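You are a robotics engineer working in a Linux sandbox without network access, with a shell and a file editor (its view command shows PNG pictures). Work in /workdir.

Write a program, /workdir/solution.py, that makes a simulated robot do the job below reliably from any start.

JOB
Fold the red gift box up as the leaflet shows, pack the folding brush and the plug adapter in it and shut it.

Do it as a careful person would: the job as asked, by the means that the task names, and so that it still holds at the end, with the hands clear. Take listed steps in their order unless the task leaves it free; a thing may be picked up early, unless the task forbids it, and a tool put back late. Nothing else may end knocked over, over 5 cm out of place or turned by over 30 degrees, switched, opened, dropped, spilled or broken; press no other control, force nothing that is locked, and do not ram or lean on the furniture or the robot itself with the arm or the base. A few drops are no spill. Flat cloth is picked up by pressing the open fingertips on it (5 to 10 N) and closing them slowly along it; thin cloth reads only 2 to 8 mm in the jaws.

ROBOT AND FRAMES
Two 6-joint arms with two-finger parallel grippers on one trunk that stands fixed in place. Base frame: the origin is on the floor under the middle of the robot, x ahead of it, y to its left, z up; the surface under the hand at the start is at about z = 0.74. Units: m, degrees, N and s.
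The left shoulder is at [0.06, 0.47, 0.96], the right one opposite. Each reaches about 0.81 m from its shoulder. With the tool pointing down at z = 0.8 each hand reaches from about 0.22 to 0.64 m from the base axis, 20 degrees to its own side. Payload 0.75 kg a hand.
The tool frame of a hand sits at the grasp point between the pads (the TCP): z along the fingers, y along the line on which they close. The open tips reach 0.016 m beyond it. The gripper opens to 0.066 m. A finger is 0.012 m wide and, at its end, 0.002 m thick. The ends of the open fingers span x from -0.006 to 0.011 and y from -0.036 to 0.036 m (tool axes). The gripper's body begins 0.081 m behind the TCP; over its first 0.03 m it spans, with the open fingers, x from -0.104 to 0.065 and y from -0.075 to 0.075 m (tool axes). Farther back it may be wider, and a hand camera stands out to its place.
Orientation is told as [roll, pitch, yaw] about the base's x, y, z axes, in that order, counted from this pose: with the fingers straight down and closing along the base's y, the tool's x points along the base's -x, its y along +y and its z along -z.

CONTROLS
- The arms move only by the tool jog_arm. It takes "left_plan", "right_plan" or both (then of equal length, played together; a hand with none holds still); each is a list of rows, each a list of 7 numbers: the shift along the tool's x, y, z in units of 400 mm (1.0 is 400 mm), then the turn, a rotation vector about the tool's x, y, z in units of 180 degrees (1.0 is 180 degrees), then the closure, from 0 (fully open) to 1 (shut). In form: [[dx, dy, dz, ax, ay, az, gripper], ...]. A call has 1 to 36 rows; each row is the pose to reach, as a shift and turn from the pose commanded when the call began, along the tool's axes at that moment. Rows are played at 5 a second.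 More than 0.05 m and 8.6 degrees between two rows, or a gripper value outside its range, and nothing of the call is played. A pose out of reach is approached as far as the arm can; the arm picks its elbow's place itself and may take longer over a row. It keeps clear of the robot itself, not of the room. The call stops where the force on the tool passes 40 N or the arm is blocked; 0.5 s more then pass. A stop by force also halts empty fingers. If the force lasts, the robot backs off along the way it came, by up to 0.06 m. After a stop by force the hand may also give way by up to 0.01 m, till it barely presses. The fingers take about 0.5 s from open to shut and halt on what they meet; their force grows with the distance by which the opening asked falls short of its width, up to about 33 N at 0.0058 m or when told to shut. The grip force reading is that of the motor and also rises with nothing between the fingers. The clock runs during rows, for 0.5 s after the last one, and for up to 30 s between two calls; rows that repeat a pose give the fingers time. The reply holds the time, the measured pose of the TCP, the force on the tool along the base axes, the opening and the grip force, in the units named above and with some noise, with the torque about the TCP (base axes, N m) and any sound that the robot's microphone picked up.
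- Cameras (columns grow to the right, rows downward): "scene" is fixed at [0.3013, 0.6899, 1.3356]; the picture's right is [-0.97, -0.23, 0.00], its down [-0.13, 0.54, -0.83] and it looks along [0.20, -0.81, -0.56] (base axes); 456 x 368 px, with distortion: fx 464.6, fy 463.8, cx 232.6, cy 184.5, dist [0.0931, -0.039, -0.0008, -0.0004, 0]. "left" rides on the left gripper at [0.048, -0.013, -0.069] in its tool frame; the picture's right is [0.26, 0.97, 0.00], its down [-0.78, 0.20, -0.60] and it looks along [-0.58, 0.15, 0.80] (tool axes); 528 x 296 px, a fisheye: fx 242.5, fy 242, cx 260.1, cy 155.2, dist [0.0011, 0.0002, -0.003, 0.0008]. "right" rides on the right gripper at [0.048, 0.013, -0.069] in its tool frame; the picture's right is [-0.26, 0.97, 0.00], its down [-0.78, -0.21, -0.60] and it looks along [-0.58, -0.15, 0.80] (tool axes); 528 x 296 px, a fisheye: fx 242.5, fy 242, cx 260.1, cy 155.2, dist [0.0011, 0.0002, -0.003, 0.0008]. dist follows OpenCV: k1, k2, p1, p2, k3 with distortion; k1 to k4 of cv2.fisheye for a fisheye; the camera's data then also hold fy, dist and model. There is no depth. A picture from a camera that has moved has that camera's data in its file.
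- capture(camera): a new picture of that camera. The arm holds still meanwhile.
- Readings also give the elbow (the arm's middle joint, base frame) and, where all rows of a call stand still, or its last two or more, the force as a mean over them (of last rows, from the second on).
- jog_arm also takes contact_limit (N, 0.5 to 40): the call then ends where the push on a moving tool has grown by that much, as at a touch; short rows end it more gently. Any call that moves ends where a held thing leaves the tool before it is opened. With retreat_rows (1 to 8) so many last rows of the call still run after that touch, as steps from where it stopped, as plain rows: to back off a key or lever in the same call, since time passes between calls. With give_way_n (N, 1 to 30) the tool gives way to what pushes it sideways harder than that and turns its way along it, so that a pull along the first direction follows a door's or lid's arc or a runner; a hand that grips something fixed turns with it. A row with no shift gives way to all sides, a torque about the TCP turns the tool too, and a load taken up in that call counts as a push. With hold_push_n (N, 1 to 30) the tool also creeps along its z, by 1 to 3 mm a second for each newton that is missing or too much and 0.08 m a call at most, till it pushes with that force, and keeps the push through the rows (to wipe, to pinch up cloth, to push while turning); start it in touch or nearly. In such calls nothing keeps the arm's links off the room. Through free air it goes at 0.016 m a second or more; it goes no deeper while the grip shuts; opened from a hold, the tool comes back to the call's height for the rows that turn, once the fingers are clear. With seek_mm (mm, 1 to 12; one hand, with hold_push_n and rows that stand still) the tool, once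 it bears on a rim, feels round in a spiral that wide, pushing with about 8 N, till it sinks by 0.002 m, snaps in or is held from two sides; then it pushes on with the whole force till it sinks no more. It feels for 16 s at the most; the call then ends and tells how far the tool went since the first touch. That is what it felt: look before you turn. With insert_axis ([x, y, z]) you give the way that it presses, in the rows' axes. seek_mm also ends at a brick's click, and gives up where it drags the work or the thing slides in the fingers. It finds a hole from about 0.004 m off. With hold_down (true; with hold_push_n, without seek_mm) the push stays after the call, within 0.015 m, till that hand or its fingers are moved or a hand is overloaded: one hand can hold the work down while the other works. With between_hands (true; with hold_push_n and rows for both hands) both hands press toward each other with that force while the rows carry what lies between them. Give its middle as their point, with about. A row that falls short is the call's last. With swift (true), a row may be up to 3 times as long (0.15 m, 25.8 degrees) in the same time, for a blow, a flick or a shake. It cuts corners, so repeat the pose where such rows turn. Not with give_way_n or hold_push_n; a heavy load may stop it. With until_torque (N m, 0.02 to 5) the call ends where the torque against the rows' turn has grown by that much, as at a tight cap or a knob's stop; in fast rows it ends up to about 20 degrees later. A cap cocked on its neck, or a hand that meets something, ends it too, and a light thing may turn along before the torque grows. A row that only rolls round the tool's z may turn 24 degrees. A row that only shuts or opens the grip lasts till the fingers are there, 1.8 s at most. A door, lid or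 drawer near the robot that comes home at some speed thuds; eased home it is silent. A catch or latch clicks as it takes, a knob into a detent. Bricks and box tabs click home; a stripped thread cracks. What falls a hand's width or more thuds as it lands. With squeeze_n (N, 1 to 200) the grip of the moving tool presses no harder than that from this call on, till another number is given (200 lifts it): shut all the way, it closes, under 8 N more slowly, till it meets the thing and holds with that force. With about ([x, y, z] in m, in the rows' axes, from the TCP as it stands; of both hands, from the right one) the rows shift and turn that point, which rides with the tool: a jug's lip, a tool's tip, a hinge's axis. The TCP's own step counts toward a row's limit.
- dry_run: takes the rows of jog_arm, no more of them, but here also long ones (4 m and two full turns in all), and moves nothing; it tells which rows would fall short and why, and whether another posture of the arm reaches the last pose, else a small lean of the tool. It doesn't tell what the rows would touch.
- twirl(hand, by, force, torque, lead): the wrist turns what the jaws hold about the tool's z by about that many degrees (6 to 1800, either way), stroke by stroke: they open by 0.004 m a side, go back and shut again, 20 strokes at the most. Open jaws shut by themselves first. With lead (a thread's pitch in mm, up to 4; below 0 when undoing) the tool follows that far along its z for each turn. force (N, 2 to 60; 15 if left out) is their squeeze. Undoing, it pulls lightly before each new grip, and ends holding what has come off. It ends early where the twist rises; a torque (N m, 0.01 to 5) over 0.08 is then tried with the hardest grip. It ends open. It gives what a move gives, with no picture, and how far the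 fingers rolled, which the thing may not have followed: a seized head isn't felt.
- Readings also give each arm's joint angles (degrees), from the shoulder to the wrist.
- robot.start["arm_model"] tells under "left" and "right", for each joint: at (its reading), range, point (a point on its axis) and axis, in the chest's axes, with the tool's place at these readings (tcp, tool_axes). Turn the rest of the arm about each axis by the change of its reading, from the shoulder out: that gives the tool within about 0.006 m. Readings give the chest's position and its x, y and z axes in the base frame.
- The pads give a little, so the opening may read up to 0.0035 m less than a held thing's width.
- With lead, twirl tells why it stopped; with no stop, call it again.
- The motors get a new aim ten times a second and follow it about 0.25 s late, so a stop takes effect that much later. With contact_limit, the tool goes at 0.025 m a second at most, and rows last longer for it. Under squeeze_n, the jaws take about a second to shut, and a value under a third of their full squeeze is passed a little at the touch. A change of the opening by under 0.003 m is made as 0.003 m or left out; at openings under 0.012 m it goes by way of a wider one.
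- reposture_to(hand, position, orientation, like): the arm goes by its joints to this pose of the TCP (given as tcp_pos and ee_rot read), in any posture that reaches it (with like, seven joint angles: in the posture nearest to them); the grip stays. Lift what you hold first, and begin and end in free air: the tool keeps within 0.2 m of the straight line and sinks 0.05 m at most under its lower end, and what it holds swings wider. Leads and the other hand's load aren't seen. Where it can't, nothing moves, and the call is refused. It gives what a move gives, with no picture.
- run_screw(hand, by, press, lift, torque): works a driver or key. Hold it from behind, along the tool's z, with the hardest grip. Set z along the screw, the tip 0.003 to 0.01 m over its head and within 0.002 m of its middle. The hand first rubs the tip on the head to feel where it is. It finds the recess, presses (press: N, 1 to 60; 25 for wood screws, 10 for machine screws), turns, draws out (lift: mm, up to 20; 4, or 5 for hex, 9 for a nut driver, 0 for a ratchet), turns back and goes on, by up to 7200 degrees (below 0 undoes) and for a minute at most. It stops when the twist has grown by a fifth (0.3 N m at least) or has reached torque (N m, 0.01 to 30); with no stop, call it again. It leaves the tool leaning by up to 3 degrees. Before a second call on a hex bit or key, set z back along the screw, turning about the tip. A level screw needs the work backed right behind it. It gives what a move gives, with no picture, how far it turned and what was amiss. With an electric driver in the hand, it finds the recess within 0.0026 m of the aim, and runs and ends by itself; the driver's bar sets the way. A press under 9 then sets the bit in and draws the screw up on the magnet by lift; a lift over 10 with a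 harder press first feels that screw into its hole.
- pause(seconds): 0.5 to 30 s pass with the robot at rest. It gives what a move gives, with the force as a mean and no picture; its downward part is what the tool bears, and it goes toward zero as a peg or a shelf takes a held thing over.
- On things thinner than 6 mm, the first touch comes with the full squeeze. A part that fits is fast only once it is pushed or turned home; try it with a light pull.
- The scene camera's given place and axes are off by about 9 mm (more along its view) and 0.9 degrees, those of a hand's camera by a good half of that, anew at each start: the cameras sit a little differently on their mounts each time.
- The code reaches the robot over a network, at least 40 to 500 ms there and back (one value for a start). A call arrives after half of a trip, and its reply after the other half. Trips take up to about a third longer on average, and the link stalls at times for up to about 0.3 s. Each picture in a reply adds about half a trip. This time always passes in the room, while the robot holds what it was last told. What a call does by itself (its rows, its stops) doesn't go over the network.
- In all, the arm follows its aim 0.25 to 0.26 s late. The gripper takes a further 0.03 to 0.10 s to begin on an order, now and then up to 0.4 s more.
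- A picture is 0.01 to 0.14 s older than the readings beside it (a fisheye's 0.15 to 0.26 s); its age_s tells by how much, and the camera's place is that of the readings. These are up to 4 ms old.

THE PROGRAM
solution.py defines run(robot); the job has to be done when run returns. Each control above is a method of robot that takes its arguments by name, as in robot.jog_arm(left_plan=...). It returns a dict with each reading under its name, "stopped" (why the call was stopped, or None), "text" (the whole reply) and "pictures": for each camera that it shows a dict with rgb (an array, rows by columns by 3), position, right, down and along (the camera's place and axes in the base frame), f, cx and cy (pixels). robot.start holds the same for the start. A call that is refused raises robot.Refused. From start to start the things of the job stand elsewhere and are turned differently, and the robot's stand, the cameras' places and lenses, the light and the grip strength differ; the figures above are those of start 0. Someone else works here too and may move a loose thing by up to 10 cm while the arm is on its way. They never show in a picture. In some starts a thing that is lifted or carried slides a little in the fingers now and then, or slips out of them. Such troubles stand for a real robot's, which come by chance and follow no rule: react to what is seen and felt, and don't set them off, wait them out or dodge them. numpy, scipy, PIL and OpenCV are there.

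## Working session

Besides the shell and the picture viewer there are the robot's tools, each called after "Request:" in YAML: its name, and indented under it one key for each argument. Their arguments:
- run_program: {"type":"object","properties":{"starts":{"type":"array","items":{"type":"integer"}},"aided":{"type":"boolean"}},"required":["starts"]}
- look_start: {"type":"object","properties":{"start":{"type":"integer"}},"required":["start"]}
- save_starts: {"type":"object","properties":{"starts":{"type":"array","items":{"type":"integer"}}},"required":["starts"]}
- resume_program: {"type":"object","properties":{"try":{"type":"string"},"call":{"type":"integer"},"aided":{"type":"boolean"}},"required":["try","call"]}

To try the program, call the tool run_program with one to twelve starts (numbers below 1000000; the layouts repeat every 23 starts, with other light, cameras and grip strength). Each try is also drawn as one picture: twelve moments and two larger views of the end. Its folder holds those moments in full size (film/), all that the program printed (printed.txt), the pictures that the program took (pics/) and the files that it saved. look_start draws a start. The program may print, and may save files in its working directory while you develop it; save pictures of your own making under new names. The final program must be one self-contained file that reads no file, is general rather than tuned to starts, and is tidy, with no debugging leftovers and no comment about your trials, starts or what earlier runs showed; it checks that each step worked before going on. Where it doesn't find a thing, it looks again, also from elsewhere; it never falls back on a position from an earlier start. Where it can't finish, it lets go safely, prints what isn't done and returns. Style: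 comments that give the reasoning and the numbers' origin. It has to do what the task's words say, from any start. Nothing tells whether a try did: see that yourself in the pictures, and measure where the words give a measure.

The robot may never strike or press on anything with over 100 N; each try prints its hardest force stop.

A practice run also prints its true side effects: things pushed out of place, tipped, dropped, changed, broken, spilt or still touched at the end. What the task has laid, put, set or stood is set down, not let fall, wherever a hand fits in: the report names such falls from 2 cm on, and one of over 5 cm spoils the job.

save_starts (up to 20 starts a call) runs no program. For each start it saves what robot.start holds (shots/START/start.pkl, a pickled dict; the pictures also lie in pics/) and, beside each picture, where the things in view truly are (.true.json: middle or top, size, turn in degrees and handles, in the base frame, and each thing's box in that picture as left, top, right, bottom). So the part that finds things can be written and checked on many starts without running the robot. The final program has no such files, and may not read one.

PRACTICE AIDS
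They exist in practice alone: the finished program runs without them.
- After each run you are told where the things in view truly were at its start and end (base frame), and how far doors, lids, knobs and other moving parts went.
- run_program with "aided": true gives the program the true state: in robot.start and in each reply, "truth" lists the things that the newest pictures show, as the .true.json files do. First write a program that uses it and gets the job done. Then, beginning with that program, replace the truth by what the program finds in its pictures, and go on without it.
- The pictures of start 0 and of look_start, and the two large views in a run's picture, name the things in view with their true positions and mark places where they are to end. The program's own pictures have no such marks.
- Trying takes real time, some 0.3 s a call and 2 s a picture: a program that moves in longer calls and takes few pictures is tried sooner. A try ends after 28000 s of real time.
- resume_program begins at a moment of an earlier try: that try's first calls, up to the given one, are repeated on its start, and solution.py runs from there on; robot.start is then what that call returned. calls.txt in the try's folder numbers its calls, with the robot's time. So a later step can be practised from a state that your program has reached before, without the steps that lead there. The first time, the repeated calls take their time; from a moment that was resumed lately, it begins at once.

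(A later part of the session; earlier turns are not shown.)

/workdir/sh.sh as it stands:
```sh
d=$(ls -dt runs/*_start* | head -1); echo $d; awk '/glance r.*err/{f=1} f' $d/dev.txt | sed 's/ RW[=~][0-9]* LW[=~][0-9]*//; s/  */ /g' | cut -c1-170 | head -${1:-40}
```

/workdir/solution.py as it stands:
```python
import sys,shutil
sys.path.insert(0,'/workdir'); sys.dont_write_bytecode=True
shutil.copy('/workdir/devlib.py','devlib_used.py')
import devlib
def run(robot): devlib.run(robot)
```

Request:
resume_program:
  try: "124_start253012"
  call: 786
  aided: true

```text
start 253012: the program ran to its end; ended at 1865 s after 117 calls; force stops 0; side effects: none; picture: runs/131_start253012/film.png
truly, at the start (base frame, m): red gift box middle [0.303, -0.046, 0.741], turned 10.0 degrees; folding brush middle [0.555, 0.018, 0.75], turned -65.0 degrees; red gift box inside top [0.303, -0.045, 0.743], turned 10.0 degrees; plug adapter middle [0.511, -0.109, 0.751], turned 166.0 degrees; red gift box right lid wing middle [0.377, 0.158, 0.741], turned to 0.0 degrees (shut 90.0, open 0.0); red gift box lid middle [0.271, 0.136, 0.741], turned to -0.0 degrees (shut 90.0, open 0.0); red gift box back wall middle [0.287, 0.048, 0.741], turned to -0.0 degrees (shut 90.0, open 0.0); red gift box lid flap middle [0.257, 0.22, 0.741], turned to -0.0 degrees (shut 90.0, open 0.0); red gift box right back ear middle [0.406, 0.065, 0.741], turned to 0.0 degrees (shut 90.0, open 0.0); short finger middle [0.465, 0.245, 0.76], turned -90.0 degrees; red gift box front wall middle [0.319, -0.14, 0.741], turned to -0.0 degrees (shut 90.0, open 0.0); red gift box wall top middle [0.325, -0.172, 0.741], turned to -0.0 degrees (shut 90.0, open 0.0); red gift box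 inner wall middle [0.33, -0.203, 0.741], turned to -0.0 degrees (shut 90.0, open 0.0); red gift box left lid wing middle [0.164, 0.121, 0.741], turned to 0.0 degrees (shut 90.0, open 0.0); long finger middle [0.465, 0.295, 0.766], turned -90.0 degrees; long finger middle [0.515, 0.245, 0.766], turned -90.0 degrees
truly, at the end (base frame, m): red gift box right back ear middle [0.351, 0.131, 0.77], turned to 89.5 degrees (shut 90.0, open 0.0); red gift box left lid wing middle [0.394, -0.025, 0.777], turned to 88.2 degrees (shut 90.0, open 0.0); red gift box right lid wing middle [0.413, 0.149, 0.777], turned to 88.2 degrees (shut 90.0, open 0.0); red gift box left back ear middle [0.338, 0.007, 0.77], turned to 89.5 degrees (shut 90.0, open 0.0); red gift box left side middle [0.398, -0.029, 0.77], turned to 89.8 degrees (shut 90.0, open 0.0); red gift box lid middle [0.401, 0.063, 0.798], turned to 92.3 degrees (shut 90.0, open 0.0); red gift box right side middle [0.418, 0.153, 0.77], turned to 89.5 degrees (shut 90.0, open 0.0); red gift box back wall middle [0.34, 0.069, 0.77], turned to 88.0 degrees (shut 90.0, open 0.0); red gift box wall top middle [0.471, 0.055, 0.799], turned to 81.9 degrees (shut 90.0, open 0.0); short finger middle [0.465, 0.245, 0.76], turned -90.0 degrees; red gift box lid flap middle [0.463, 0.056, 0.774], turned to 87.6 degrees (shut 90.0, open 0.0); red gift box inner wall middle [0.467, 0.055, 0.771], turned to 97.3 degrees (shut 90.0, open 0.0); red gift box front wall middle [0.474, 0.054, 0.77], turned to 89.6 degrees (shut 90.0, open 0.0); long finger middle [0.465, 0.295, 0.766], turned -90.0 degrees; long finger middle [0.515, 0.245, 0.766], turned -90.0 degrees; short finger middle [0.515, 0.295, 0.76], turned -90.0 degrees
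truly, parts that move: red gift box right lid wing turns from 90 (shut) to 0 (open) degrees: 0 at the start, 0 to 95.1 on the way, 88.2 at the end; red gift box lid turns from 90 (shut) to 0 (open) degrees: -0 at the start, -0 to 92.3 on the way, 92.3 at the end; red gift box back wall turns from 90 (shut) to 0 (open) degrees: -0 at the start, -0 to 90.4 on the way, 88 at the end; red gift box lid flap turns from 90 (shut) to 0 (open) degrees: -0 at the start, -0 to 124.9 on the way, 87.6 at the end; red gift box right back ear turns from 90 (shut) to 0 (open) degrees: 0 at the start, 0 to 90 on the way, 89.5 at the end; red gift box front wall turns from 90 (shut) to 0 (open) degrees: -0 at the start, -0 to 89.7 on the way, 89.6 at the end; red gift box wall top turns from 90 (shut) to 0 (open) degrees: -0 at the start, -0 to 81.9 on the way, 81.9 at the end; red gift box inner wall turns from 90 (shut) to 0 (open) degrees: -0 at the start, -0 to 98.5 on the way, 97.3 at the end
```

```bash
cd /workdir; sh sh.sh 12; echo '{}' > opt.json; cp full.py solution.py; cp full.py final_v4.py; rm -rf src_v4; cp -r src src_v4; python -c "
print([23*(24000+731*L)+L for L in range(23)])"; nproc; grep -n "open(\|pickle\|import" solution.py | head -20
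```

```text
runs/131_start253012
835 glance r 0.030 8.3 -2.1 2.9 err -7 1 -0.2 flap-4
Starting the step over: forced.
836 l off -1,-2,2 tips 117.5,-48.2,132.1 57.5,-53.8,150.7 F 3,10,-0 gap 63.0 (400 64 82.0) back=78 lid=46 flap=55
838 r off 2,-1,1 tips -1.5,99.8,76.7 -4.4,49.3,118.9 F -6,1,2 gap 65.9 (401 64 82.1) back=78 lid=46 flap=55
839 r off 2,0,-0 tips -11.8,127.4,104.4 -14.9,76.9,146.6 F 8,-1,-2 gap 65.9 (402 63 82.8) back=64 lid=41 flap=54
846 look 0.062 0.062 0.061 0.061 0.061 0.003 0.003 (386 64 84.0) front=79 back=59 lid=26 flap=35 | err -16 3 0.0 flap-20 lid-8 RW-9 back+10
846 station L None
850 glance l 0.020 8.2 -1.8 -0.4 
854 l off -0,0,0 tips 109.3,95.8,139.8 47.2,116.4,147.5 F 2,4,1 gap 65.9 (402 61 83.9) back=54 lid=35 flap=55
854 r off -1,0,-1 tips -46.5,117.1,145.9 -108.8,96.9,138.6 F 4,-0,-2 gap 65.9 (402 61 83.9) back=54 lid=35 flap=55
855 l off -0,0,-0 tips 109.1,74.5,135.6 47.0,93.1,147.5 F 3,4,0 gap 65.9 (402 61 83.9) back=62 lid=37 flap=55
855 r off 1,-0,1 tips -44.8,92.8,149.0 -107.1,75.1,136.8 F -5,1,1 gap 65.9 (402 61 83.9) back=62 lid=37 flap=55
[552000, 568814, 585628, 602442, 619256, 636070, 652884, 669698, 686512, 703326, 720140, 736954, 753768, 770582, 787396, 804210, 821024, 837838, 854652, 871466, 888280, 905094, 921908]
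2
7:import re
8:from collections import namedtuple
9:from heapq import heappop, heappush
10:from itertools import islice, product
12:import cv2
13:import numpy as np
14:from scipy.optimize import least_squares
15:from scipy.spatial.transform import Rotation
```

Request:
run_program:
  starts: [552000,568814,585628,602442,619256,636070,652884,669698,686512,703326,720140,736954]
  aided: false

```text
start 552000: the program ran to its end; ended at 2127 s after 1050 calls; force stops 0; side effects: none; picture: runs/132_start552000/film.png
truly, at the start (base frame, m): red gift box middle [0.3, -0.108, 0.741], turned -17.0 degrees; folding brush middle [0.602, 0.066, 0.75], turned 158.0 degrees; red gift box inside top [0.3, -0.107, 0.743], turned -17.0 degrees; plug adapter middle [0.5, -0.222, 0.751], turned -4.0 degrees; lamp lens middle [0.437, 0.635, 0.753], turned -90.0 degrees; small roller middle [0.437, 0.759, 0.771], turned -90.0 degrees; heat dial middle [0.437, 0.696, 0.748], turned -50.0 degrees; medium roller middle [0.509, 0.634, 0.771], turned -90.0 degrees; small roller middle [0.509, 0.696, 0.771], turned -90.0 degrees; medium roller middle [0.509, 0.759, 0.771], turned -90.0 degrees; air baffle middle [0.47, 0.535, 0.752], turned -90.0 degrees; large roller middle [0.581, 0.634, 0.771], turned -90.0 degrees; large roller middle [0.581, 0.696, 0.771], turned -90.0 degrees; pin tub middle [0.427, 0.842, 0.757], turned -90.0 degrees; red gift box right front ear middle [0.388, -0.231, 0.741], turned to -0.0 degrees (shut 90.0, open 0.0); small roller middle [0.581, 0.759, 0.771], turned -90.0 degrees
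truly, at the end (base frame, m): red gift box left lid wing middle [0.368, -0.015, 0.777], turned to 88.2 degrees (shut 90.0, open 0.0); red gift box left side middle [0.371, -0.02, 0.77], turned to 89.5 degrees (shut 90.0, open 0.0); red gift box right lid wing middle [0.398, 0.158, 0.777], turned to 88.2 degrees (shut 90.0, open 0.0); red gift box left back ear middle [0.313, 0.02, 0.77], turned to 89.5 degrees (shut 90.0, open 0.0); red gift box lid middle [0.38, 0.072, 0.798], turned to 92.0 degrees (shut 90.0, open 0.0); red gift box back wall middle [0.32, 0.082, 0.77], turned to 88.5 degrees (shut 90.0, open 0.0); red gift box right side middle [0.402, 0.161, 0.77], turned to 89.5 degrees (shut 90.0, open 0.0); red gift box wall top middle [0.449, 0.06, 0.799], turned to 81.2 degrees (shut 90.0, open 0.0); short finger middle [0.465, 0.195, 0.76], turned -90.0 degrees; long finger middle [0.465, 0.245, 0.766], turned -90.0 degrees; red gift box inner wall middle [0.445, 0.061, 0.771], turned to 98.0 degrees (shut 90.0, open 0.0); red gift box front wall middle [0.452, 0.059, 0.77], turned to 89.6 degrees (shut 90.0, open 0.0); long finger middle [0.515, 0.195, 0.766], turned -90.0 degrees; short finger middle [0.515, 0.245, 0.76], turned -90.0 degrees; long finger middle [0.565, 0.195, 0.766], turned -90.0 degrees; short finger middle [0.565, 0.245, 0.76], turned -90.0 degrees
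truly, parts that move: red gift box right front ear turns from 90 (shut) to 0 (open) degrees: -0 at the start, -39.5 to 150.6 on the way, 89.6 at the end; red gift box front wall turns from 90 (shut) to 0 (open) degrees: -0 at the start, -0 to 90.5 on the way, 89.6 at the end; red gift box wall top turns from 90 (shut) to 0 (open) degrees: -0 at the start, -0.1 to 98.4 on the way, 81.2 at the end; red gift box left front ear turns from 90 (shut) to 0 (open) degrees: -0 at the start, -34.6 to 149.6 on the way, 89.6 at the end; red gift box inner wall turns from 90 (shut) to 0 (open) degrees: -0 at the start, -0.1 to 108.9 on the way, 98 at the end; red gift box left side turns from 90 (shut) to 0 (open) degrees: -0 at the start, -0 to 150.3 on the way, 89.5 at the end; red gift box back wall turns from 90 (shut) to 0 (open) degrees: -0 at the start, -1.8 to 90.4 on the way, 88.5 at the end; red gift box left lid wing turns from 90 (shut) to 0 (open) degrees: 0 at the start, 0 to 125.1 on the way, 88.2 at the end
Starting the step over: the folding brush is not where it was.
Starting the step over: the folding brush could not be brought within reach.
Starting the step over: the folding brush could not be brought within reach.
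Starting the step over: the folding brush could not be brought within reach.
Starting the step over: the folding brush could not be brought within reach.
The box is folded, packed and shut.

start 568814: the program ran to its end; ended at 1461 s after 829 calls; force stops 0; side effects: none; picture: runs/132_start568814/film.png
truly, at the start (base frame, m): red gift box middle [0.361, -0.077, 0.741], turned -28.0 degrees; folding brush middle [0.572, -0.182, 0.75], turned -164.0 degrees; red gift box inside top [0.362, -0.075, 0.743], turned -28.0 degrees; plug adapter middle [0.655, 0.159, 0.751], turned -44.0 degrees; red gift box right front ear middle [0.424, -0.214, 0.741], turned to -0.0 degrees (shut 90.0, open 0.0); red gift box front wall middle [0.316, -0.161, 0.741], turned to -0.0 degrees (shut 90.0, open 0.0); red gift box wall top middle [0.302, -0.189, 0.741], turned to -0.0 degrees (shut 90.0, open 0.0); red gift box inner wall middle [0.287, -0.217, 0.741], turned to -0.0 degrees (shut 90.0, open 0.0); red gift box right side middle [0.467, -0.132, 0.741], turned to -0.0 degrees (shut 90.0, open 0.0); lamp lens middle [0.487, 0.735, 0.753], turned -90.0 degrees; heat dial middle [0.487, 0.797, 0.748], turned -50.0 degrees; air baffle middle [0.52, 0.635, 0.752], turned -90.0 degrees; red gift box left front ear middle [0.211, -0.103, 0.741], turned to -0.0 degrees (shut 90.0, open 0.0); medium roller middle [0.559, 0.735, 0.771], turned -90.0 degrees; red gift box right back ear middle [0.51, -0.05, 0.741], turned to 0.0 degrees (shut 90.0, open 0.0); small roller middle [0.487, 0.859, 0.771], turned -90.0 degrees
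truly, at the end (base frame, m): red gift box left lid wing middle [0.368, -0.015, 0.778], turned to 88.1 degrees (shut 90.0, open 0.0); red gift box left side middle [0.37, -0.02, 0.77], turned to 89.5 degrees (shut 90.0, open 0.0); red gift box left back ear middle [0.313, 0.02, 0.77], turned to 89.6 degrees (shut 90.0, open 0.0); red gift box right lid wing middle [0.399, 0.157, 0.778], turned to 88.1 degrees (shut 90.0, open 0.0); red gift box lid middle [0.38, 0.071, 0.799], turned to 90.8 degrees (shut 90.0, open 0.0); red gift box back wall middle [0.32, 0.082, 0.77], turned to 89.0 degrees (shut 90.0, open 0.0); red gift box right side middle [0.402, 0.161, 0.77], turned to 89.3 degrees (shut 90.0, open 0.0); red gift box wall top middle [0.449, 0.059, 0.799], turned to 80.4 degrees (shut 90.0, open 0.0); red gift box lid flap middle [0.441, 0.061, 0.775], turned to 89.2 degrees (shut 90.0, open 0.0); red gift box inner wall middle [0.445, 0.06, 0.772], turned to 98.8 degrees (shut 90.0, open 0.0); red gift box front wall middle [0.452, 0.059, 0.77], turned to 89.6 degrees (shut 90.0, open 0.0); short finger middle [0.515, 0.295, 0.76], turned -90.0 degrees; long finger middle [0.515, 0.345, 0.766], turned -90.0 degrees; long finger middle [0.565, 0.295, 0.766], turned -90.0 degrees; short finger middle [0.565, 0.345, 0.76], turned -90.0 degrees; long finger middle [0.615, 0.295, 0.766], turned -90.0 degrees
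truly, parts that move: red gift box right front ear turns from 90 (shut) to 0 (open) degrees: -0 at the start, -32.2 to 150.3 on the way, 89.6 at the end; red gift box front wall turns from 90 (shut) to 0 (open) degrees: -0 at the start, -0.2 to 90.5 on the way, 89.6 at the end; red gift box wall top turns from 90 (shut) to 0 (open) degrees: -0 at the start, -0.1 to 98.4 on the way, 80.4 at the end; red gift box inner wall turns from 90 (shut) to 0 (open) degrees: -0 at the start, -0 to 109.3 on the way, 98.8 at the end; red gift box right side turns from 90 (shut) to 0 (open) degrees: -0 at the start, -0 to 149.8 on the way, 89.3 at the end; red gift box left front ear turns from 90 (shut) to 0 (open) degrees: -0 at the start, -38.2 to 150.2 on the way, 89.6 at the end; red gift box right back ear turns from 90 (shut) to 0 (open) degrees: 0 at the start, -32.5 to 149.3 on the way, 89.5 at the end; red gift box left side turns from 90 (shut) to 0 (open) degrees: -0 at the start, -0 to 151.4 on the way, 89.5 at the end
Starting the step over: the inner wall did not come to the front wall.
The box is folded, packed and shut.

start 585628: the program ran to its end; ended at 1533 s after 847 calls; force stops 0; side effects: none; picture: runs/132_start585628/film.png
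truly, at the start (base frame, m): red gift box middle [0.346, -0.166, 0.741], turned -4.0 degrees; folding brush middle [0.568, -0.027, 0.75], turned -128.0 degrees; red gift box inside top [0.346, -0.165, 0.743], turned -4.0 degrees; plug adapter middle [0.557, -0.259, 0.751], turned 29.0 degrees; red gift box lid middle [0.358, 0.019, 0.741], turned to -0.0 degrees (shut 90.0, open 0.0); red gift box lid flap middle [0.363, 0.104, 0.741], turned to -0.0 degrees (shut 90.0, open 0.0); red gift box left lid wing middle [0.25, 0.028, 0.741], turned to 0.0 degrees (shut 90.0, open 0.0); red gift box back wall middle [0.352, -0.071, 0.741], turned to -0.0 degrees (shut 90.0, open 0.0); red gift box right lid wing middle [0.465, 0.015, 0.741], turned to 0.0 degrees (shut 90.0, open 0.0); red gift box wall top middle [0.338, -0.293, 0.741], turned to -0.0 degrees (shut 90.0, open 0.0); red gift box front wall middle [0.34, -0.261, 0.741], turned to -0.0 degrees (shut 90.0, open 0.0); red gift box inner wall middle [0.336, -0.325, 0.741], turned to -0.0 degrees (shut 90.0, open 0.0); red gift box left back ear middle [0.232, -0.066, 0.741], turned to 0.0 degrees (shut 90.0, open 0.0); red gift box right back ear middle [0.471, -0.082, 0.741], turned to 0.0 degrees (shut 90.0, open 0.0); short finger middle [0.465, 0.195, 0.76], turned -90.0 degrees; red gift box right front ear middle [0.46, -0.266, 0.741], turned to -0.0 degrees (shut 90.0, open 0.0)
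truly, at the end (base frame, m): red gift box left lid wing middle [0.382, -0.008, 0.777], turned to 88.2 degrees (shut 90.0, open 0.0); red gift box left side middle [0.385, -0.013, 0.77], turned to 89.9 degrees (shut 90.0, open 0.0); red gift box left back ear middle [0.327, 0.026, 0.77], turned to 89.5 degrees (shut 90.0, open 0.0); red gift box right lid wing middle [0.41, 0.165, 0.777], turned to 88.2 degrees (shut 90.0, open 0.0); red gift box lid middle [0.393, 0.079, 0.798], turned to 91.8 degrees (shut 90.0, open 0.0); red gift box back wall middle [0.333, 0.088, 0.77], turned to 88.8 degrees (shut 90.0, open 0.0); red gift box right side middle [0.414, 0.168, 0.77], turned to 89.9 degrees (shut 90.0, open 0.0); red gift box wall top middle [0.462, 0.068, 0.799], turned to 81.0 degrees (shut 90.0, open 0.0); short finger middle [0.465, 0.195, 0.76], turned -90.0 degrees; long finger middle [0.465, 0.245, 0.766], turned -90.0 degrees; red gift box inner wall middle [0.458, 0.068, 0.771], turned to 98.2 degrees (shut 90.0, open 0.0); red gift box front wall middle [0.465, 0.067, 0.77], turned to 89.6 degrees (shut 90.0, open 0.0); long finger middle [0.515, 0.195, 0.766], turned -90.0 degrees; short finger middle [0.515, 0.245, 0.76], turned -90.0 degrees; long finger middle [0.565, 0.195, 0.766], turned -90.0 degrees; short finger middle [0.565, 0.245, 0.76], turned -90.0 degrees
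truly, parts that move: red gift box lid turns from 90 (shut) to 0 (open) degrees: -0 at the start, -2.3 to 91.8 on the way, 91.8 at the end; red gift box lid flap turns from 90 (shut) to 0 (open) degrees: -0 at the start, -5 to 124.5 on the way, 88.2 at the end; red gift box left lid wing turns from 90 (shut) to 0 (open) degrees: 0 at the start, 0 to 125.4 on the way, 88.2 at the end; red gift box back wall turns from 90 (shut) to 0 (open) degrees: -0 at the start, -1.1 to 90.4 on the way, 88.8 at the end; red gift box right lid wing turns from 90 (shut) to 0 (open) degrees: 0 at the start, 0 to 125.6 on the way, 88.2 at the end; red gift box wall top turns from 90 (shut) to 0 (open) degrees: -0 at the start, -0.1 to 98.4 on the way, 81 at the end; red gift box front wall turns from 90 (shut) to 0 (open) degrees: -0 at the start, -0 to 90.6 on the way, 89.6 at the end; red gift box inner wall turns from 90 (shut) to 0 (open) degrees: -0 at the start, -0 to 113.2 on the way, 98.2 at the end
Starting the step over: the panel did not stand up between the fingers.
The box is folded, packed and shut.

start 602442: the program ran to its end; ended at 1498 s after 829 calls; force stops 0; side effects: none; picture: runs/132_start602442/film.png
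truly, at the start (base frame, m): red gift box middle [0.337, -0.035, 0.741], turned -11.0 degrees; folding brush middle [0.621, 0.116, 0.75], turned 104.0 degrees; red gift box inside top [0.337, -0.033, 0.743], turned -11.0 degrees; plug adapter middle [0.577, -0.158, 0.751], turned 73.0 degrees; lamp lens middle [0.487, 0.685, 0.753], turned -90.0 degrees; small roller middle [0.487, 0.809, 0.771], turned -90.0 degrees; heat dial middle [0.487, 0.746, 0.748], turned -50.0 degrees; medium roller middle [0.559, 0.684, 0.771], turned -90.0 degrees; small roller middle [0.559, 0.746, 0.771], turned -90.0 degrees; air baffle middle [0.52, 0.585, 0.752], turned -90.0 degrees; medium roller middle [0.559, 0.809, 0.771], turned -90.0 degrees; pin tub middle [0.477, 0.892, 0.757], turned -90.0 degrees; center button middle [0.5, 0.505, 0.749], turned -90.0 degrees; large roller middle [0.631, 0.684, 0.771], turned -90.0 degrees; large roller middle [0.631, 0.746, 0.771], turned -90.0 degrees; small roller middle [0.631, 0.809, 0.771], turned -90.0 degrees
truly, at the end (base frame, m): red gift box right lid wing middle [0.389, 0.097, 0.776], turned to 88.2 degrees (shut 90.0, open 0.0); red gift box right side middle [0.391, 0.101, 0.77], turned to 89.7 degrees (shut 90.0, open 0.0); red gift box left lid wing middle [0.387, -0.078, 0.776], turned to 88.2 degrees (shut 90.0, open 0.0); red gift box lid middle [0.385, 0.009, 0.797], turned to 91.1 degrees (shut 90.0, open 0.0); red gift box left side middle [0.389, -0.082, 0.77], turned to 89.4 degrees (shut 90.0, open 0.0); red gift box back wall middle [0.324, 0.01, 0.77], turned to 90.3 degrees (shut 90.0, open 0.0); red gift box wall top middle [0.454, 0.008, 0.799], turned to 81.5 degrees (shut 90.0, open 0.0); red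 gift box inner wall middle [0.45, 0.009, 0.771], turned to 97.7 degrees (shut 90.0, open 0.0); red gift box front wall middle [0.457, 0.008, 0.77], turned to 89.6 degrees (shut 90.0, open 0.0); short finger middle [0.515, 0.245, 0.76], turned -90.0 degrees; long finger middle [0.515, 0.295, 0.766], turned -90.0 degrees; long finger middle [0.565, 0.245, 0.766], turned -90.0 degrees; short finger middle [0.565, 0.295, 0.76], turned -90.0 degrees; long finger middle [0.615, 0.245, 0.766], turned -90.0 degrees; short finger middle [0.615, 0.295, 0.76], turned -90.0 degrees
truly, parts that move: red gift box front wall turns from 90 (shut) to 0 (open) degrees: -0 at the start, -1.3 to 90.6 on the way, 89.6 at the end; red gift box wall top turns from 90 (shut) to 0 (open) degrees: -0 at the start, -0 to 98.4 on the way, 81.5 at the end; red gift box inner wall turns from 90 (shut) to 0 (open) degrees: -0 at the start, -0 to 105.4 on the way, 97.7 at the end; red gift box left front ear turns from 90 (shut) to 0 (open) degrees: -0 at the start, -36 to 150.3 on the way, 89.6 at the end; red gift box left side turns from 90 (shut) to 0 (open) degrees: -0 at the start, -0 to 150.7 on the way, 89.4 at the end; red gift box right front ear turns from 90 (shut) to 0 (open) degrees: -0 at the start, -31.7 to 151 on the way, 89.6 at the end; red gift box right side turns from 90 (shut) to 0 (open) degrees: -0 at the start, -0 to 149.7 on the way, 89.7 at the end; red gift box back wall turns from 90 (shut) to 0 (open) degrees: -0 at the start, -1.2 to 90.4 on the way, 90.3 at the end
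Starting the step over: the panel did not stand up between the fingers.
The box is folded, packed and shut.

start 619256: the program ran to its end; ended at 1519 s after 865 calls; force stops 0; side effects: none; picture: runs/132_start619256/film.png
truly, at the start (base frame, m): red gift box middle [0.329, -0.018, 0.741], turned 37.0 degrees; folding brush middle [0.5, 0.196, 0.75], turned -130.0 degrees; red gift box inside top [0.328, -0.016, 0.743], turned 37.0 degrees; plug adapter middle [0.566, -0.064, 0.751], turned 23.0 degrees; red gift box front wall middle [0.386, -0.093, 0.741], turned to -0.0 degrees (shut 90.0, open 0.0); red gift box wall top middle [0.406, -0.119, 0.741], turned to -0.0 degrees (shut 90.0, open 0.0); red gift box left front ear middle [0.289, -0.164, 0.741], turned to -0.0 degrees (shut 90.0, open 0.0); red gift box inner wall middle [0.425, -0.144, 0.741], turned to -0.0 degrees (shut 90.0, open 0.0); red gift box left side middle [0.233, -0.09, 0.741], turned to 0.0 degrees (shut 90.0, open 0.0); red gift box right lid wing middle [0.301, 0.198, 0.741], turned to 0.0 degrees (shut 90.0, open 0.0); red gift box right front ear middle [0.48, -0.019, 0.741], turned to -0.0 degrees (shut 90.0, open 0.0); red gift box right back ear middle [0.368, 0.129, 0.741], turned to 0.0 degrees (shut 90.0, open 0.0); red gift box back wall middle [0.271, 0.058, 0.741], turned to -0.0 degrees (shut 90.0, open 0.0); red gift box left back ear middle [0.177, -0.016, 0.741], turned to 0.0 degrees (shut 90.0, open 0.0); red gift box right side middle [0.424, 0.055, 0.741], turned to -0.0 degrees (shut 90.0, open 0.0); short finger middle [0.515, 0.295, 0.76], turned -90.0 degrees
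truly, at the end (base frame, m): red gift box right back ear middle [0.354, 0.126, 0.77], turned to 89.5 degrees (shut 90.0, open 0.0); red gift box left lid wing middle [0.379, -0.034, 0.777], turned to 88.1 degrees (shut 90.0, open 0.0); red gift box left side middle [0.382, -0.039, 0.77], turned to 89.3 degrees (shut 90.0, open 0.0); red gift box lid middle [0.396, 0.052, 0.798], turned to 92.6 degrees (shut 90.0, open 0.0); red gift box right lid wing middle [0.418, 0.137, 0.777], turned to 88.1 degrees (shut 90.0, open 0.0); red gift box left back ear middle [0.327, 0.004, 0.77], turned to 89.5 degrees (shut 90.0, open 0.0); red gift box back wall middle [0.336, 0.066, 0.77], turned to 88.0 degrees (shut 90.0, open 0.0); red gift box right side middle [0.423, 0.14, 0.77], turned to 89.3 degrees (shut 90.0, open 0.0); red gift box wall top middle [0.464, 0.036, 0.799], turned to 81.3 degrees (shut 90.0, open 0.0); red gift box inner wall middle [0.461, 0.037, 0.771], turned to 97.9 degrees (shut 90.0, open 0.0); red gift box front wall middle [0.468, 0.036, 0.77], turned to 89.6 degrees (shut 90.0, open 0.0); short finger middle [0.515, 0.295, 0.76], turned -90.0 degrees; long finger middle [0.515, 0.345, 0.766], turned -90.0 degrees; long finger middle [0.565, 0.295, 0.766], turned -90.0 degrees; short finger middle [0.565, 0.345, 0.76], turned -90.0 degrees; long finger middle [0.615, 0.295, 0.766], turned -90.0 degrees
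truly, parts that move: red gift box front wall turns from 90 (shut) to 0 (open) degrees: -0 at the start, -2.4 to 90.5 on the way, 89.6 at the end; red gift box wall top turns from 90 (shut) to 0 (open) degrees: -0 at the start, -0.2 to 98.4 on the way, 81.3 at the end; red gift box left front ear turns from 90 (shut) to 0 (open) degrees: -0 at the start, -31.3 to 149 on the way, 89.6 at the end; red gift box inner wall turns from 90 (shut) to 0 (open) degrees: -0 at the start, -0 to 109.1 on the way, 97.9 at the end; red gift box left side turns from 90 (shut) to 0 (open) degrees: 0 at the start, 0 to 149.4 on the way, 89.3 at the end; red gift box right lid wing turns from 90 (shut) to 0 (open) degrees: 0 at the start, 0 to 134.4 on the way, 88.1 at the end; red gift box right front ear turns from 90 (shut) to 0 (open) degrees: -0 at the start, -35 to 149.7 on the way, 89.6 at the end; red gift box right back ear turns from 90 (shut) to 0 (open) degrees: 0 at the start, -35.3 to 146.6 on the way, 89.5 at the end
The box is folded, packed and shut.

start 636070: the program ran to its end; ended at 1583 s after 813 calls; force stops 0; side effects: none; picture: runs/132_start636070/film.png
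truly, at the start (base frame, m): red gift box middle [0.402, 0.045, 0.741], turned 35.0 degrees; folding brush middle [0.682, 0.152, 0.75], turned -130.0 degrees; red gift box inside top [0.401, 0.046, 0.743], turned 35.0 degrees; plug adapter middle [0.596, -0.168, 0.751], turned -72.0 degrees; small roller middle [0.487, 0.809, 0.771], turned -90.0 degrees; lamp lens middle [0.487, 0.685, 0.753], turned -90.0 degrees; heat dial middle [0.487, 0.746, 0.748], turned -50.0 degrees; pin tub middle [0.477, 0.892, 0.757], turned -90.0 degrees; small roller middle [0.559, 0.746, 0.771], turned -90.0 degrees; medium roller middle [0.559, 0.684, 0.771], turned -90.0 degrees; medium roller middle [0.559, 0.809, 0.771], turned -90.0 degrees; air baffle middle [0.52, 0.585, 0.752], turned -90.0 degrees; center button middle [0.5, 0.505, 0.749], turned -90.0 degrees; large roller middle [0.631, 0.746, 0.771], turned -90.0 degrees; large roller middle [0.631, 0.684, 0.771], turned -90.0 degrees; small roller middle [0.631, 0.809, 0.771], turned -90.0 degrees
truly, at the end (base frame, m): red gift box left lid wing middle [0.378, -0.015, 0.775], turned to 88.2 degrees (shut 90.0, open 0.0); red gift box left side middle [0.381, -0.02, 0.77], turned to 89.5 degrees (shut 90.0, open 0.0); red gift box lid middle [0.394, 0.071, 0.797], turned to 93.5 degrees (shut 90.0, open 0.0); red gift box right lid wing middle [0.415, 0.156, 0.775], turned to 88.2 degrees (shut 90.0, open 0.0); red gift box left back ear middle [0.326, 0.022, 0.77], turned to 89.5 degrees (shut 90.0, open 0.0); red gift box back wall middle [0.335, 0.084, 0.77], turned to 88.3 degrees (shut 90.0, open 0.0); red gift box right side middle [0.42, 0.159, 0.77], turned to 89.7 degrees (shut 90.0, open 0.0); red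 gift box wall top middle [0.463, 0.056, 0.799], turned to 82.3 degrees (shut 90.0, open 0.0); red gift box inner wall middle [0.459, 0.057, 0.771], turned to 96.9 degrees (shut 90.0, open 0.0); red gift box front wall middle [0.466, 0.055, 0.77], turned to 89.6 degrees (shut 90.0, open 0.0); short finger middle [0.515, 0.245, 0.76], turned -90.0 degrees; long finger middle [0.515, 0.295, 0.766], turned -90.0 degrees; long finger middle [0.565, 0.245, 0.766], turned -90.0 degrees; short finger middle [0.565, 0.295, 0.76], turned -90.0 degrees; long finger middle [0.615, 0.245, 0.766], turned -90.0 degrees; short finger middle [0.615, 0.295, 0.76], turned -90.0 degrees
truly, parts that move: red gift box lid turns from 90 (shut) to 0 (open) degrees: -0 at the start, -1.2 to 93.5 on the way, 93.5 at the end; red gift box lid flap turns from 90 (shut) to 0 (open) degrees: -0 at the start, -4.7 to 122.8 on the way, 86.4 at the end; red gift box left lid wing turns from 90 (shut) to 0 (open) degrees: 0 at the start, 0 to 125.1 on the way, 88.2 at the end; red gift box back wall turns from 90 (shut) to 0 (open) degrees: -0 at the start, -1.1 to 90.4 on the way, 88.3 at the end; red gift box right lid wing turns from 90 (shut) to 0 (open) degrees: 0 at the start, 0 to 124.2 on the way, 88.2 at the end; red gift box left back ear turns from 90 (shut) to 0 (open) degrees: 0 at the start, -34.4 to 148.5 on the way, 89.5 at the end; red gift box right back ear turns from 90 (shut) to 0 (open) degrees: 0 at the start, -34.9 to 148.9 on the way, 89.5 at the end; red gift box left side turns from 90 (shut) to 0 (open) degrees: -0 at the start, -0 to 150.3 on the way, 89.5 at the end
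The box is folded, packed and shut.

start 652884: the program ran to its end; ended at 1473 s after 805 calls; force stops 0; side effects: none; picture: runs/132_start652884/film.png
truly, at the start (base frame, m): red gift box middle [0.349, -0.022, 0.741], turned -34.0 degrees; folding brush middle [0.651, 0.102, 0.75], turned 150.0 degrees; red gift box inside top [0.35, -0.021, 0.743], turned -34.0 degrees; plug adapter middle [0.617, -0.127, 0.751], turned -10.0 degrees; red gift box right front ear middle [0.396, -0.167, 0.741], turned to -0.0 degrees (shut 90.0, open 0.0); red gift box wall top middle [0.277, -0.128, 0.741], turned to -0.0 degrees (shut 90.0, open 0.0); red gift box front wall middle [0.295, -0.101, 0.741], turned to -0.0 degrees (shut 90.0, open 0.0); red gift box inner wall middle [0.26, -0.153, 0.741], turned to -0.0 degrees (shut 90.0, open 0.0); red gift box right side middle [0.448, -0.09, 0.741], turned to -0.0 degrees (shut 90.0, open 0.0); red gift box left back ear middle [0.302, 0.122, 0.741], turned to 0.0 degrees (shut 90.0, open 0.0); red gift box right back ear middle [0.5, -0.013, 0.741], turned to 0.0 degrees (shut 90.0, open 0.0); red gift box left lid wing middle [0.366, 0.194, 0.741], turned to 0.0 degrees (shut 90.0, open 0.0); red gift box left front ear middle [0.198, -0.031, 0.741], turned to -0.0 degrees (shut 90.0, open 0.0); red gift box back wall middle [0.403, 0.056, 0.741], turned to -0.0 degrees (shut 90.0, open 0.0); red gift box left side middle [0.25, 0.045, 0.741], turned to -0.0 degrees (shut 90.0, open 0.0); red gift box lid middle [0.453, 0.131, 0.741], turned to -0.0 degrees (shut 90.0, open 0.0)
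truly, at the end (base frame, m): red gift box left lid wing middle [0.36, -0.029, 0.777], turned to 88.1 degrees (shut 90.0, open 0.0); red gift box left side middle [0.362, -0.034, 0.77], turned to 89.3 degrees (shut 90.0, open 0.0); red gift box right lid wing middle [0.39, 0.143, 0.777], turned to 88.1 degrees (shut 90.0, open 0.0); red gift box lid middle [0.373, 0.058, 0.798], turned to 90.5 degrees (shut 90.0, open 0.0); red gift box back wall middle [0.312, 0.068, 0.77], turned to 90.3 degrees (shut 90.0, open 0.0); red gift box right side middle [0.393, 0.147, 0.77], turned to 89.3 degrees (shut 90.0, open 0.0); red gift box wall top middle [0.44, 0.046, 0.799], turned to 82.0 degrees (shut 90.0, open 0.0); red gift box inner wall middle [0.436, 0.047, 0.771], turned to 97.2 degrees (shut 90.0, open 0.0); red gift box front wall middle [0.443, 0.045, 0.77], turned to 89.6 degrees (shut 90.0, open 0.0); short finger middle [0.515, 0.295, 0.76], turned -90.0 degrees; long finger middle [0.515, 0.345, 0.766], turned -90.0 degrees; long finger middle [0.565, 0.295, 0.766], turned -90.0 degrees; short finger middle [0.565, 0.345, 0.76], turned -90.0 degrees; long finger middle [0.615, 0.295, 0.766], turned -90.0 degrees; short finger middle [0.615, 0.345, 0.76], turned -90.0 degrees
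truly, parts that move: red gift box right front ear turns from 90 (shut) to 0 (open) degrees: -0 at the start, -37.7 to 149 on the way, 89.6 at the end; red gift box wall top turns from 90 (shut) to 0 (open) degrees: -0 at the start, -0.1 to 98.3 on the way, 82 at the end; red gift box front wall turns from 90 (shut) to 0 (open) degrees: -0 at the start, -2.2 to 90.5 on the way, 89.6 at the end; red gift box inner wall turns from 90 (shut) to 0 (open) degrees: -0 at the start, -0 to 101 on the way, 97.2 at the end; red gift box right side turns from 90 (shut) to 0 (open) degrees: -0 at the start, -0 to 151.3 on the way, 89.3 at the end; red gift box left back ear turns from 90 (shut) to 0 (open) degrees: 0 at the start, -33.5 to 150.6 on the way, 89.8 at the end; red gift box right back ear turns from 90 (shut) to 0 (open) degrees: 0 at the start, -38 to 148.8 on the way, 89.8 at the end; red gift box left lid wing turns from 90 (shut) to 0 (open) degrees: 0 at the start, 0 to 122.6 on the way, 88.1 at the end
The box is folded, packed and shut.

start 669698: the program ran to its end; ended at 1485 s after 820 calls; force stops 0; side effects: none; picture: runs/132_start669698/film.png
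truly, at the start (base frame, m): red gift box middle [0.305, -0.032, 0.741], turned -29.0 degrees; folding brush middle [0.476, -0.124, 0.75], turned 62.0 degrees; red gift box inside top [0.306, -0.031, 0.743], turned -29.0 degrees; plug adapter middle [0.576, -0.071, 0.751], turned 127.0 degrees; red gift box back wall middle [0.351, 0.051, 0.741], turned to -0.0 degrees (shut 90.0, open 0.0); red gift box lid middle [0.395, 0.13, 0.742], turned to 0.0 degrees (shut 90.0, open 0.0); red gift box left back ear middle [0.245, 0.107, 0.742], turned to 0.0 degrees (shut 90.0, open 0.0); red gift box left lid wing middle [0.301, 0.185, 0.742], turned to 0.0 degrees (shut 90.0, open 0.0); red gift box right front ear middle [0.366, -0.171, 0.741], turned to -0.0 degrees (shut 90.0, open 0.0); red gift box front wall middle [0.259, -0.116, 0.741], turned to -0.0 degrees (shut 90.0, open 0.0); red gift box wall top middle [0.244, -0.144, 0.741], turned to 0.0 degrees (shut 90.0, open 0.0); red gift box inner wall middle [0.229, -0.171, 0.741], turned to 0.0 degrees (shut 90.0, open 0.0); red gift box right back ear middle [0.455, -0.009, 0.742], turned to 0.0 degrees (shut 90.0, open 0.0); red gift box right lid wing middle [0.491, 0.081, 0.742], turned to 0.0 degrees (shut 90.0, open 0.0); red gift box lid flap middle [0.436, 0.205, 0.741], turned to -0.0 degrees (shut 90.0, open 0.0); red gift box right side middle [0.41, -0.09, 0.741], turned to -0.0 degrees (shut 90.0, open 0.0)
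truly, at the end (base frame, m): red gift box left lid wing middle [0.367, -0.009, 0.777], turned to 88.2 degrees (shut 90.0, open 0.0); red gift box left side middle [0.37, -0.014, 0.77], turned to 89.6 degrees (shut 90.0, open 0.0); red gift box right lid wing middle [0.401, 0.163, 0.777], turned to 88.2 degrees (shut 90.0, open 0.0); red gift box lid middle [0.382, 0.077, 0.798], turned to 91.7 degrees (shut 90.0, open 0.0); red gift box left back ear middle [0.313, 0.027, 0.77], turned to 89.5 degrees (shut 90.0, open 0.0); red gift box back wall middle [0.322, 0.089, 0.77], turned to 88.7 degrees (shut 90.0, open 0.0); red gift box right side middle [0.405, 0.166, 0.77], turned to 89.9 degrees (shut 90.0, open 0.0); red gift box wall top middle [0.45, 0.064, 0.799], turned to 81.1 degrees (shut 90.0, open 0.0); red gift box inner wall middle [0.446, 0.064, 0.771], turned to 98.1 degrees (shut 90.0, open 0.0); short finger middle [0.465, 0.245, 0.76], turned -90.0 degrees; red gift box front wall middle [0.453, 0.063, 0.77], turned to 89.6 degrees (shut 90.0, open 0.0); long finger middle [0.465, 0.295, 0.766], turned -90.0 degrees; long finger middle [0.515, 0.245, 0.766], turned -90.0 degrees; short finger middle [0.515, 0.295, 0.76], turned -90.0 degrees; long finger middle [0.565, 0.245, 0.766], turned -90.0 degrees; short finger middle [0.565, 0.295, 0.76], turned -90.0 degrees
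truly, parts that move: red gift box back wall turns from 90 (shut) to 0 (open) degrees: -0 at the start, -2.4 to 90.4 on the way, 88.7 at the end; red gift box lid turns from 90 (shut) to 0 (open) degrees: 0 at the start, -1.2 to 91.7 on the way, 91.7 at the end; red gift box left back ear turns from 90 (shut) to 0 (open) degrees: 0 at the start, -32.5 to 150.6 on the way, 89.5 at the end; red gift box left lid wing turns from 90 (shut) to 0 (open) degrees: 0 at the start, 0 to 125.3 on the way, 88.2 at the end; red gift box right front ear turns from 90 (shut) to 0 (open) degrees: -0 at the start, -31.5 to 149.6 on the way, 89.6 at the end; red gift box front wall turns from 90 (shut) to 0 (open) degrees: -0 at the start, -0 to 90.5 on the way, 89.6 at the end; red gift box wall top turns from 90 (shut) to 0 (open) degrees: 0 at the start, -0.1 to 98.4 on the way, 81.1 at the end; red gift box inner wall turns from 90 (shut) to 0 (open) degrees: 0 at the start, 0 to 107.7 on the way, 98.1 at the end
Starting the step over: the folding brush is not where it was.
The box is folded, packed and shut.

start 686512: the program ran to its end; ended at 1604 s after 860 calls; force stops 0; side effects: none; picture: runs/132_start686512/film.png
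truly, at the start (base frame, m): red gift box middle [0.355, -0.144, 0.741], turned 2.0 degrees; folding brush middle [0.575, -0.019, 0.75], turned 47.0 degrees; red gift box inside top [0.355, -0.142, 0.743], turned 2.0 degrees; plug adapter middle [0.59, -0.214, 0.751], turned -128.0 degrees; red gift box wall top middle [0.361, -0.271, 0.741], turned to -0.0 degrees (shut 90.0, open 0.0); red gift box inner wall middle [0.362, -0.302, 0.741], turned to -0.0 degrees (shut 90.0, open 0.0); red gift box front wall middle [0.359, -0.239, 0.741], turned to -0.0 degrees (shut 90.0, open 0.0); red gift box right front ear middle [0.479, -0.232, 0.741], turned to -0.0 degrees (shut 90.0, open 0.0); lamp lens middle [0.437, 0.635, 0.753], turned -90.0 degrees; red gift box left front ear middle [0.239, -0.241, 0.741], turned to -0.0 degrees (shut 90.0, open 0.0); medium roller middle [0.509, 0.634, 0.771], turned -90.0 degrees; small roller middle [0.437, 0.759, 0.771], turned -90.0 degrees; small roller middle [0.509, 0.696, 0.771], turned -90.0 degrees; heat dial middle [0.437, 0.696, 0.748], turned -50.0 degrees; red gift box right side middle [0.475, -0.139, 0.741], turned to -0.0 degrees (shut 90.0, open 0.0); medium roller middle [0.509, 0.759, 0.771], turned -90.0 degrees
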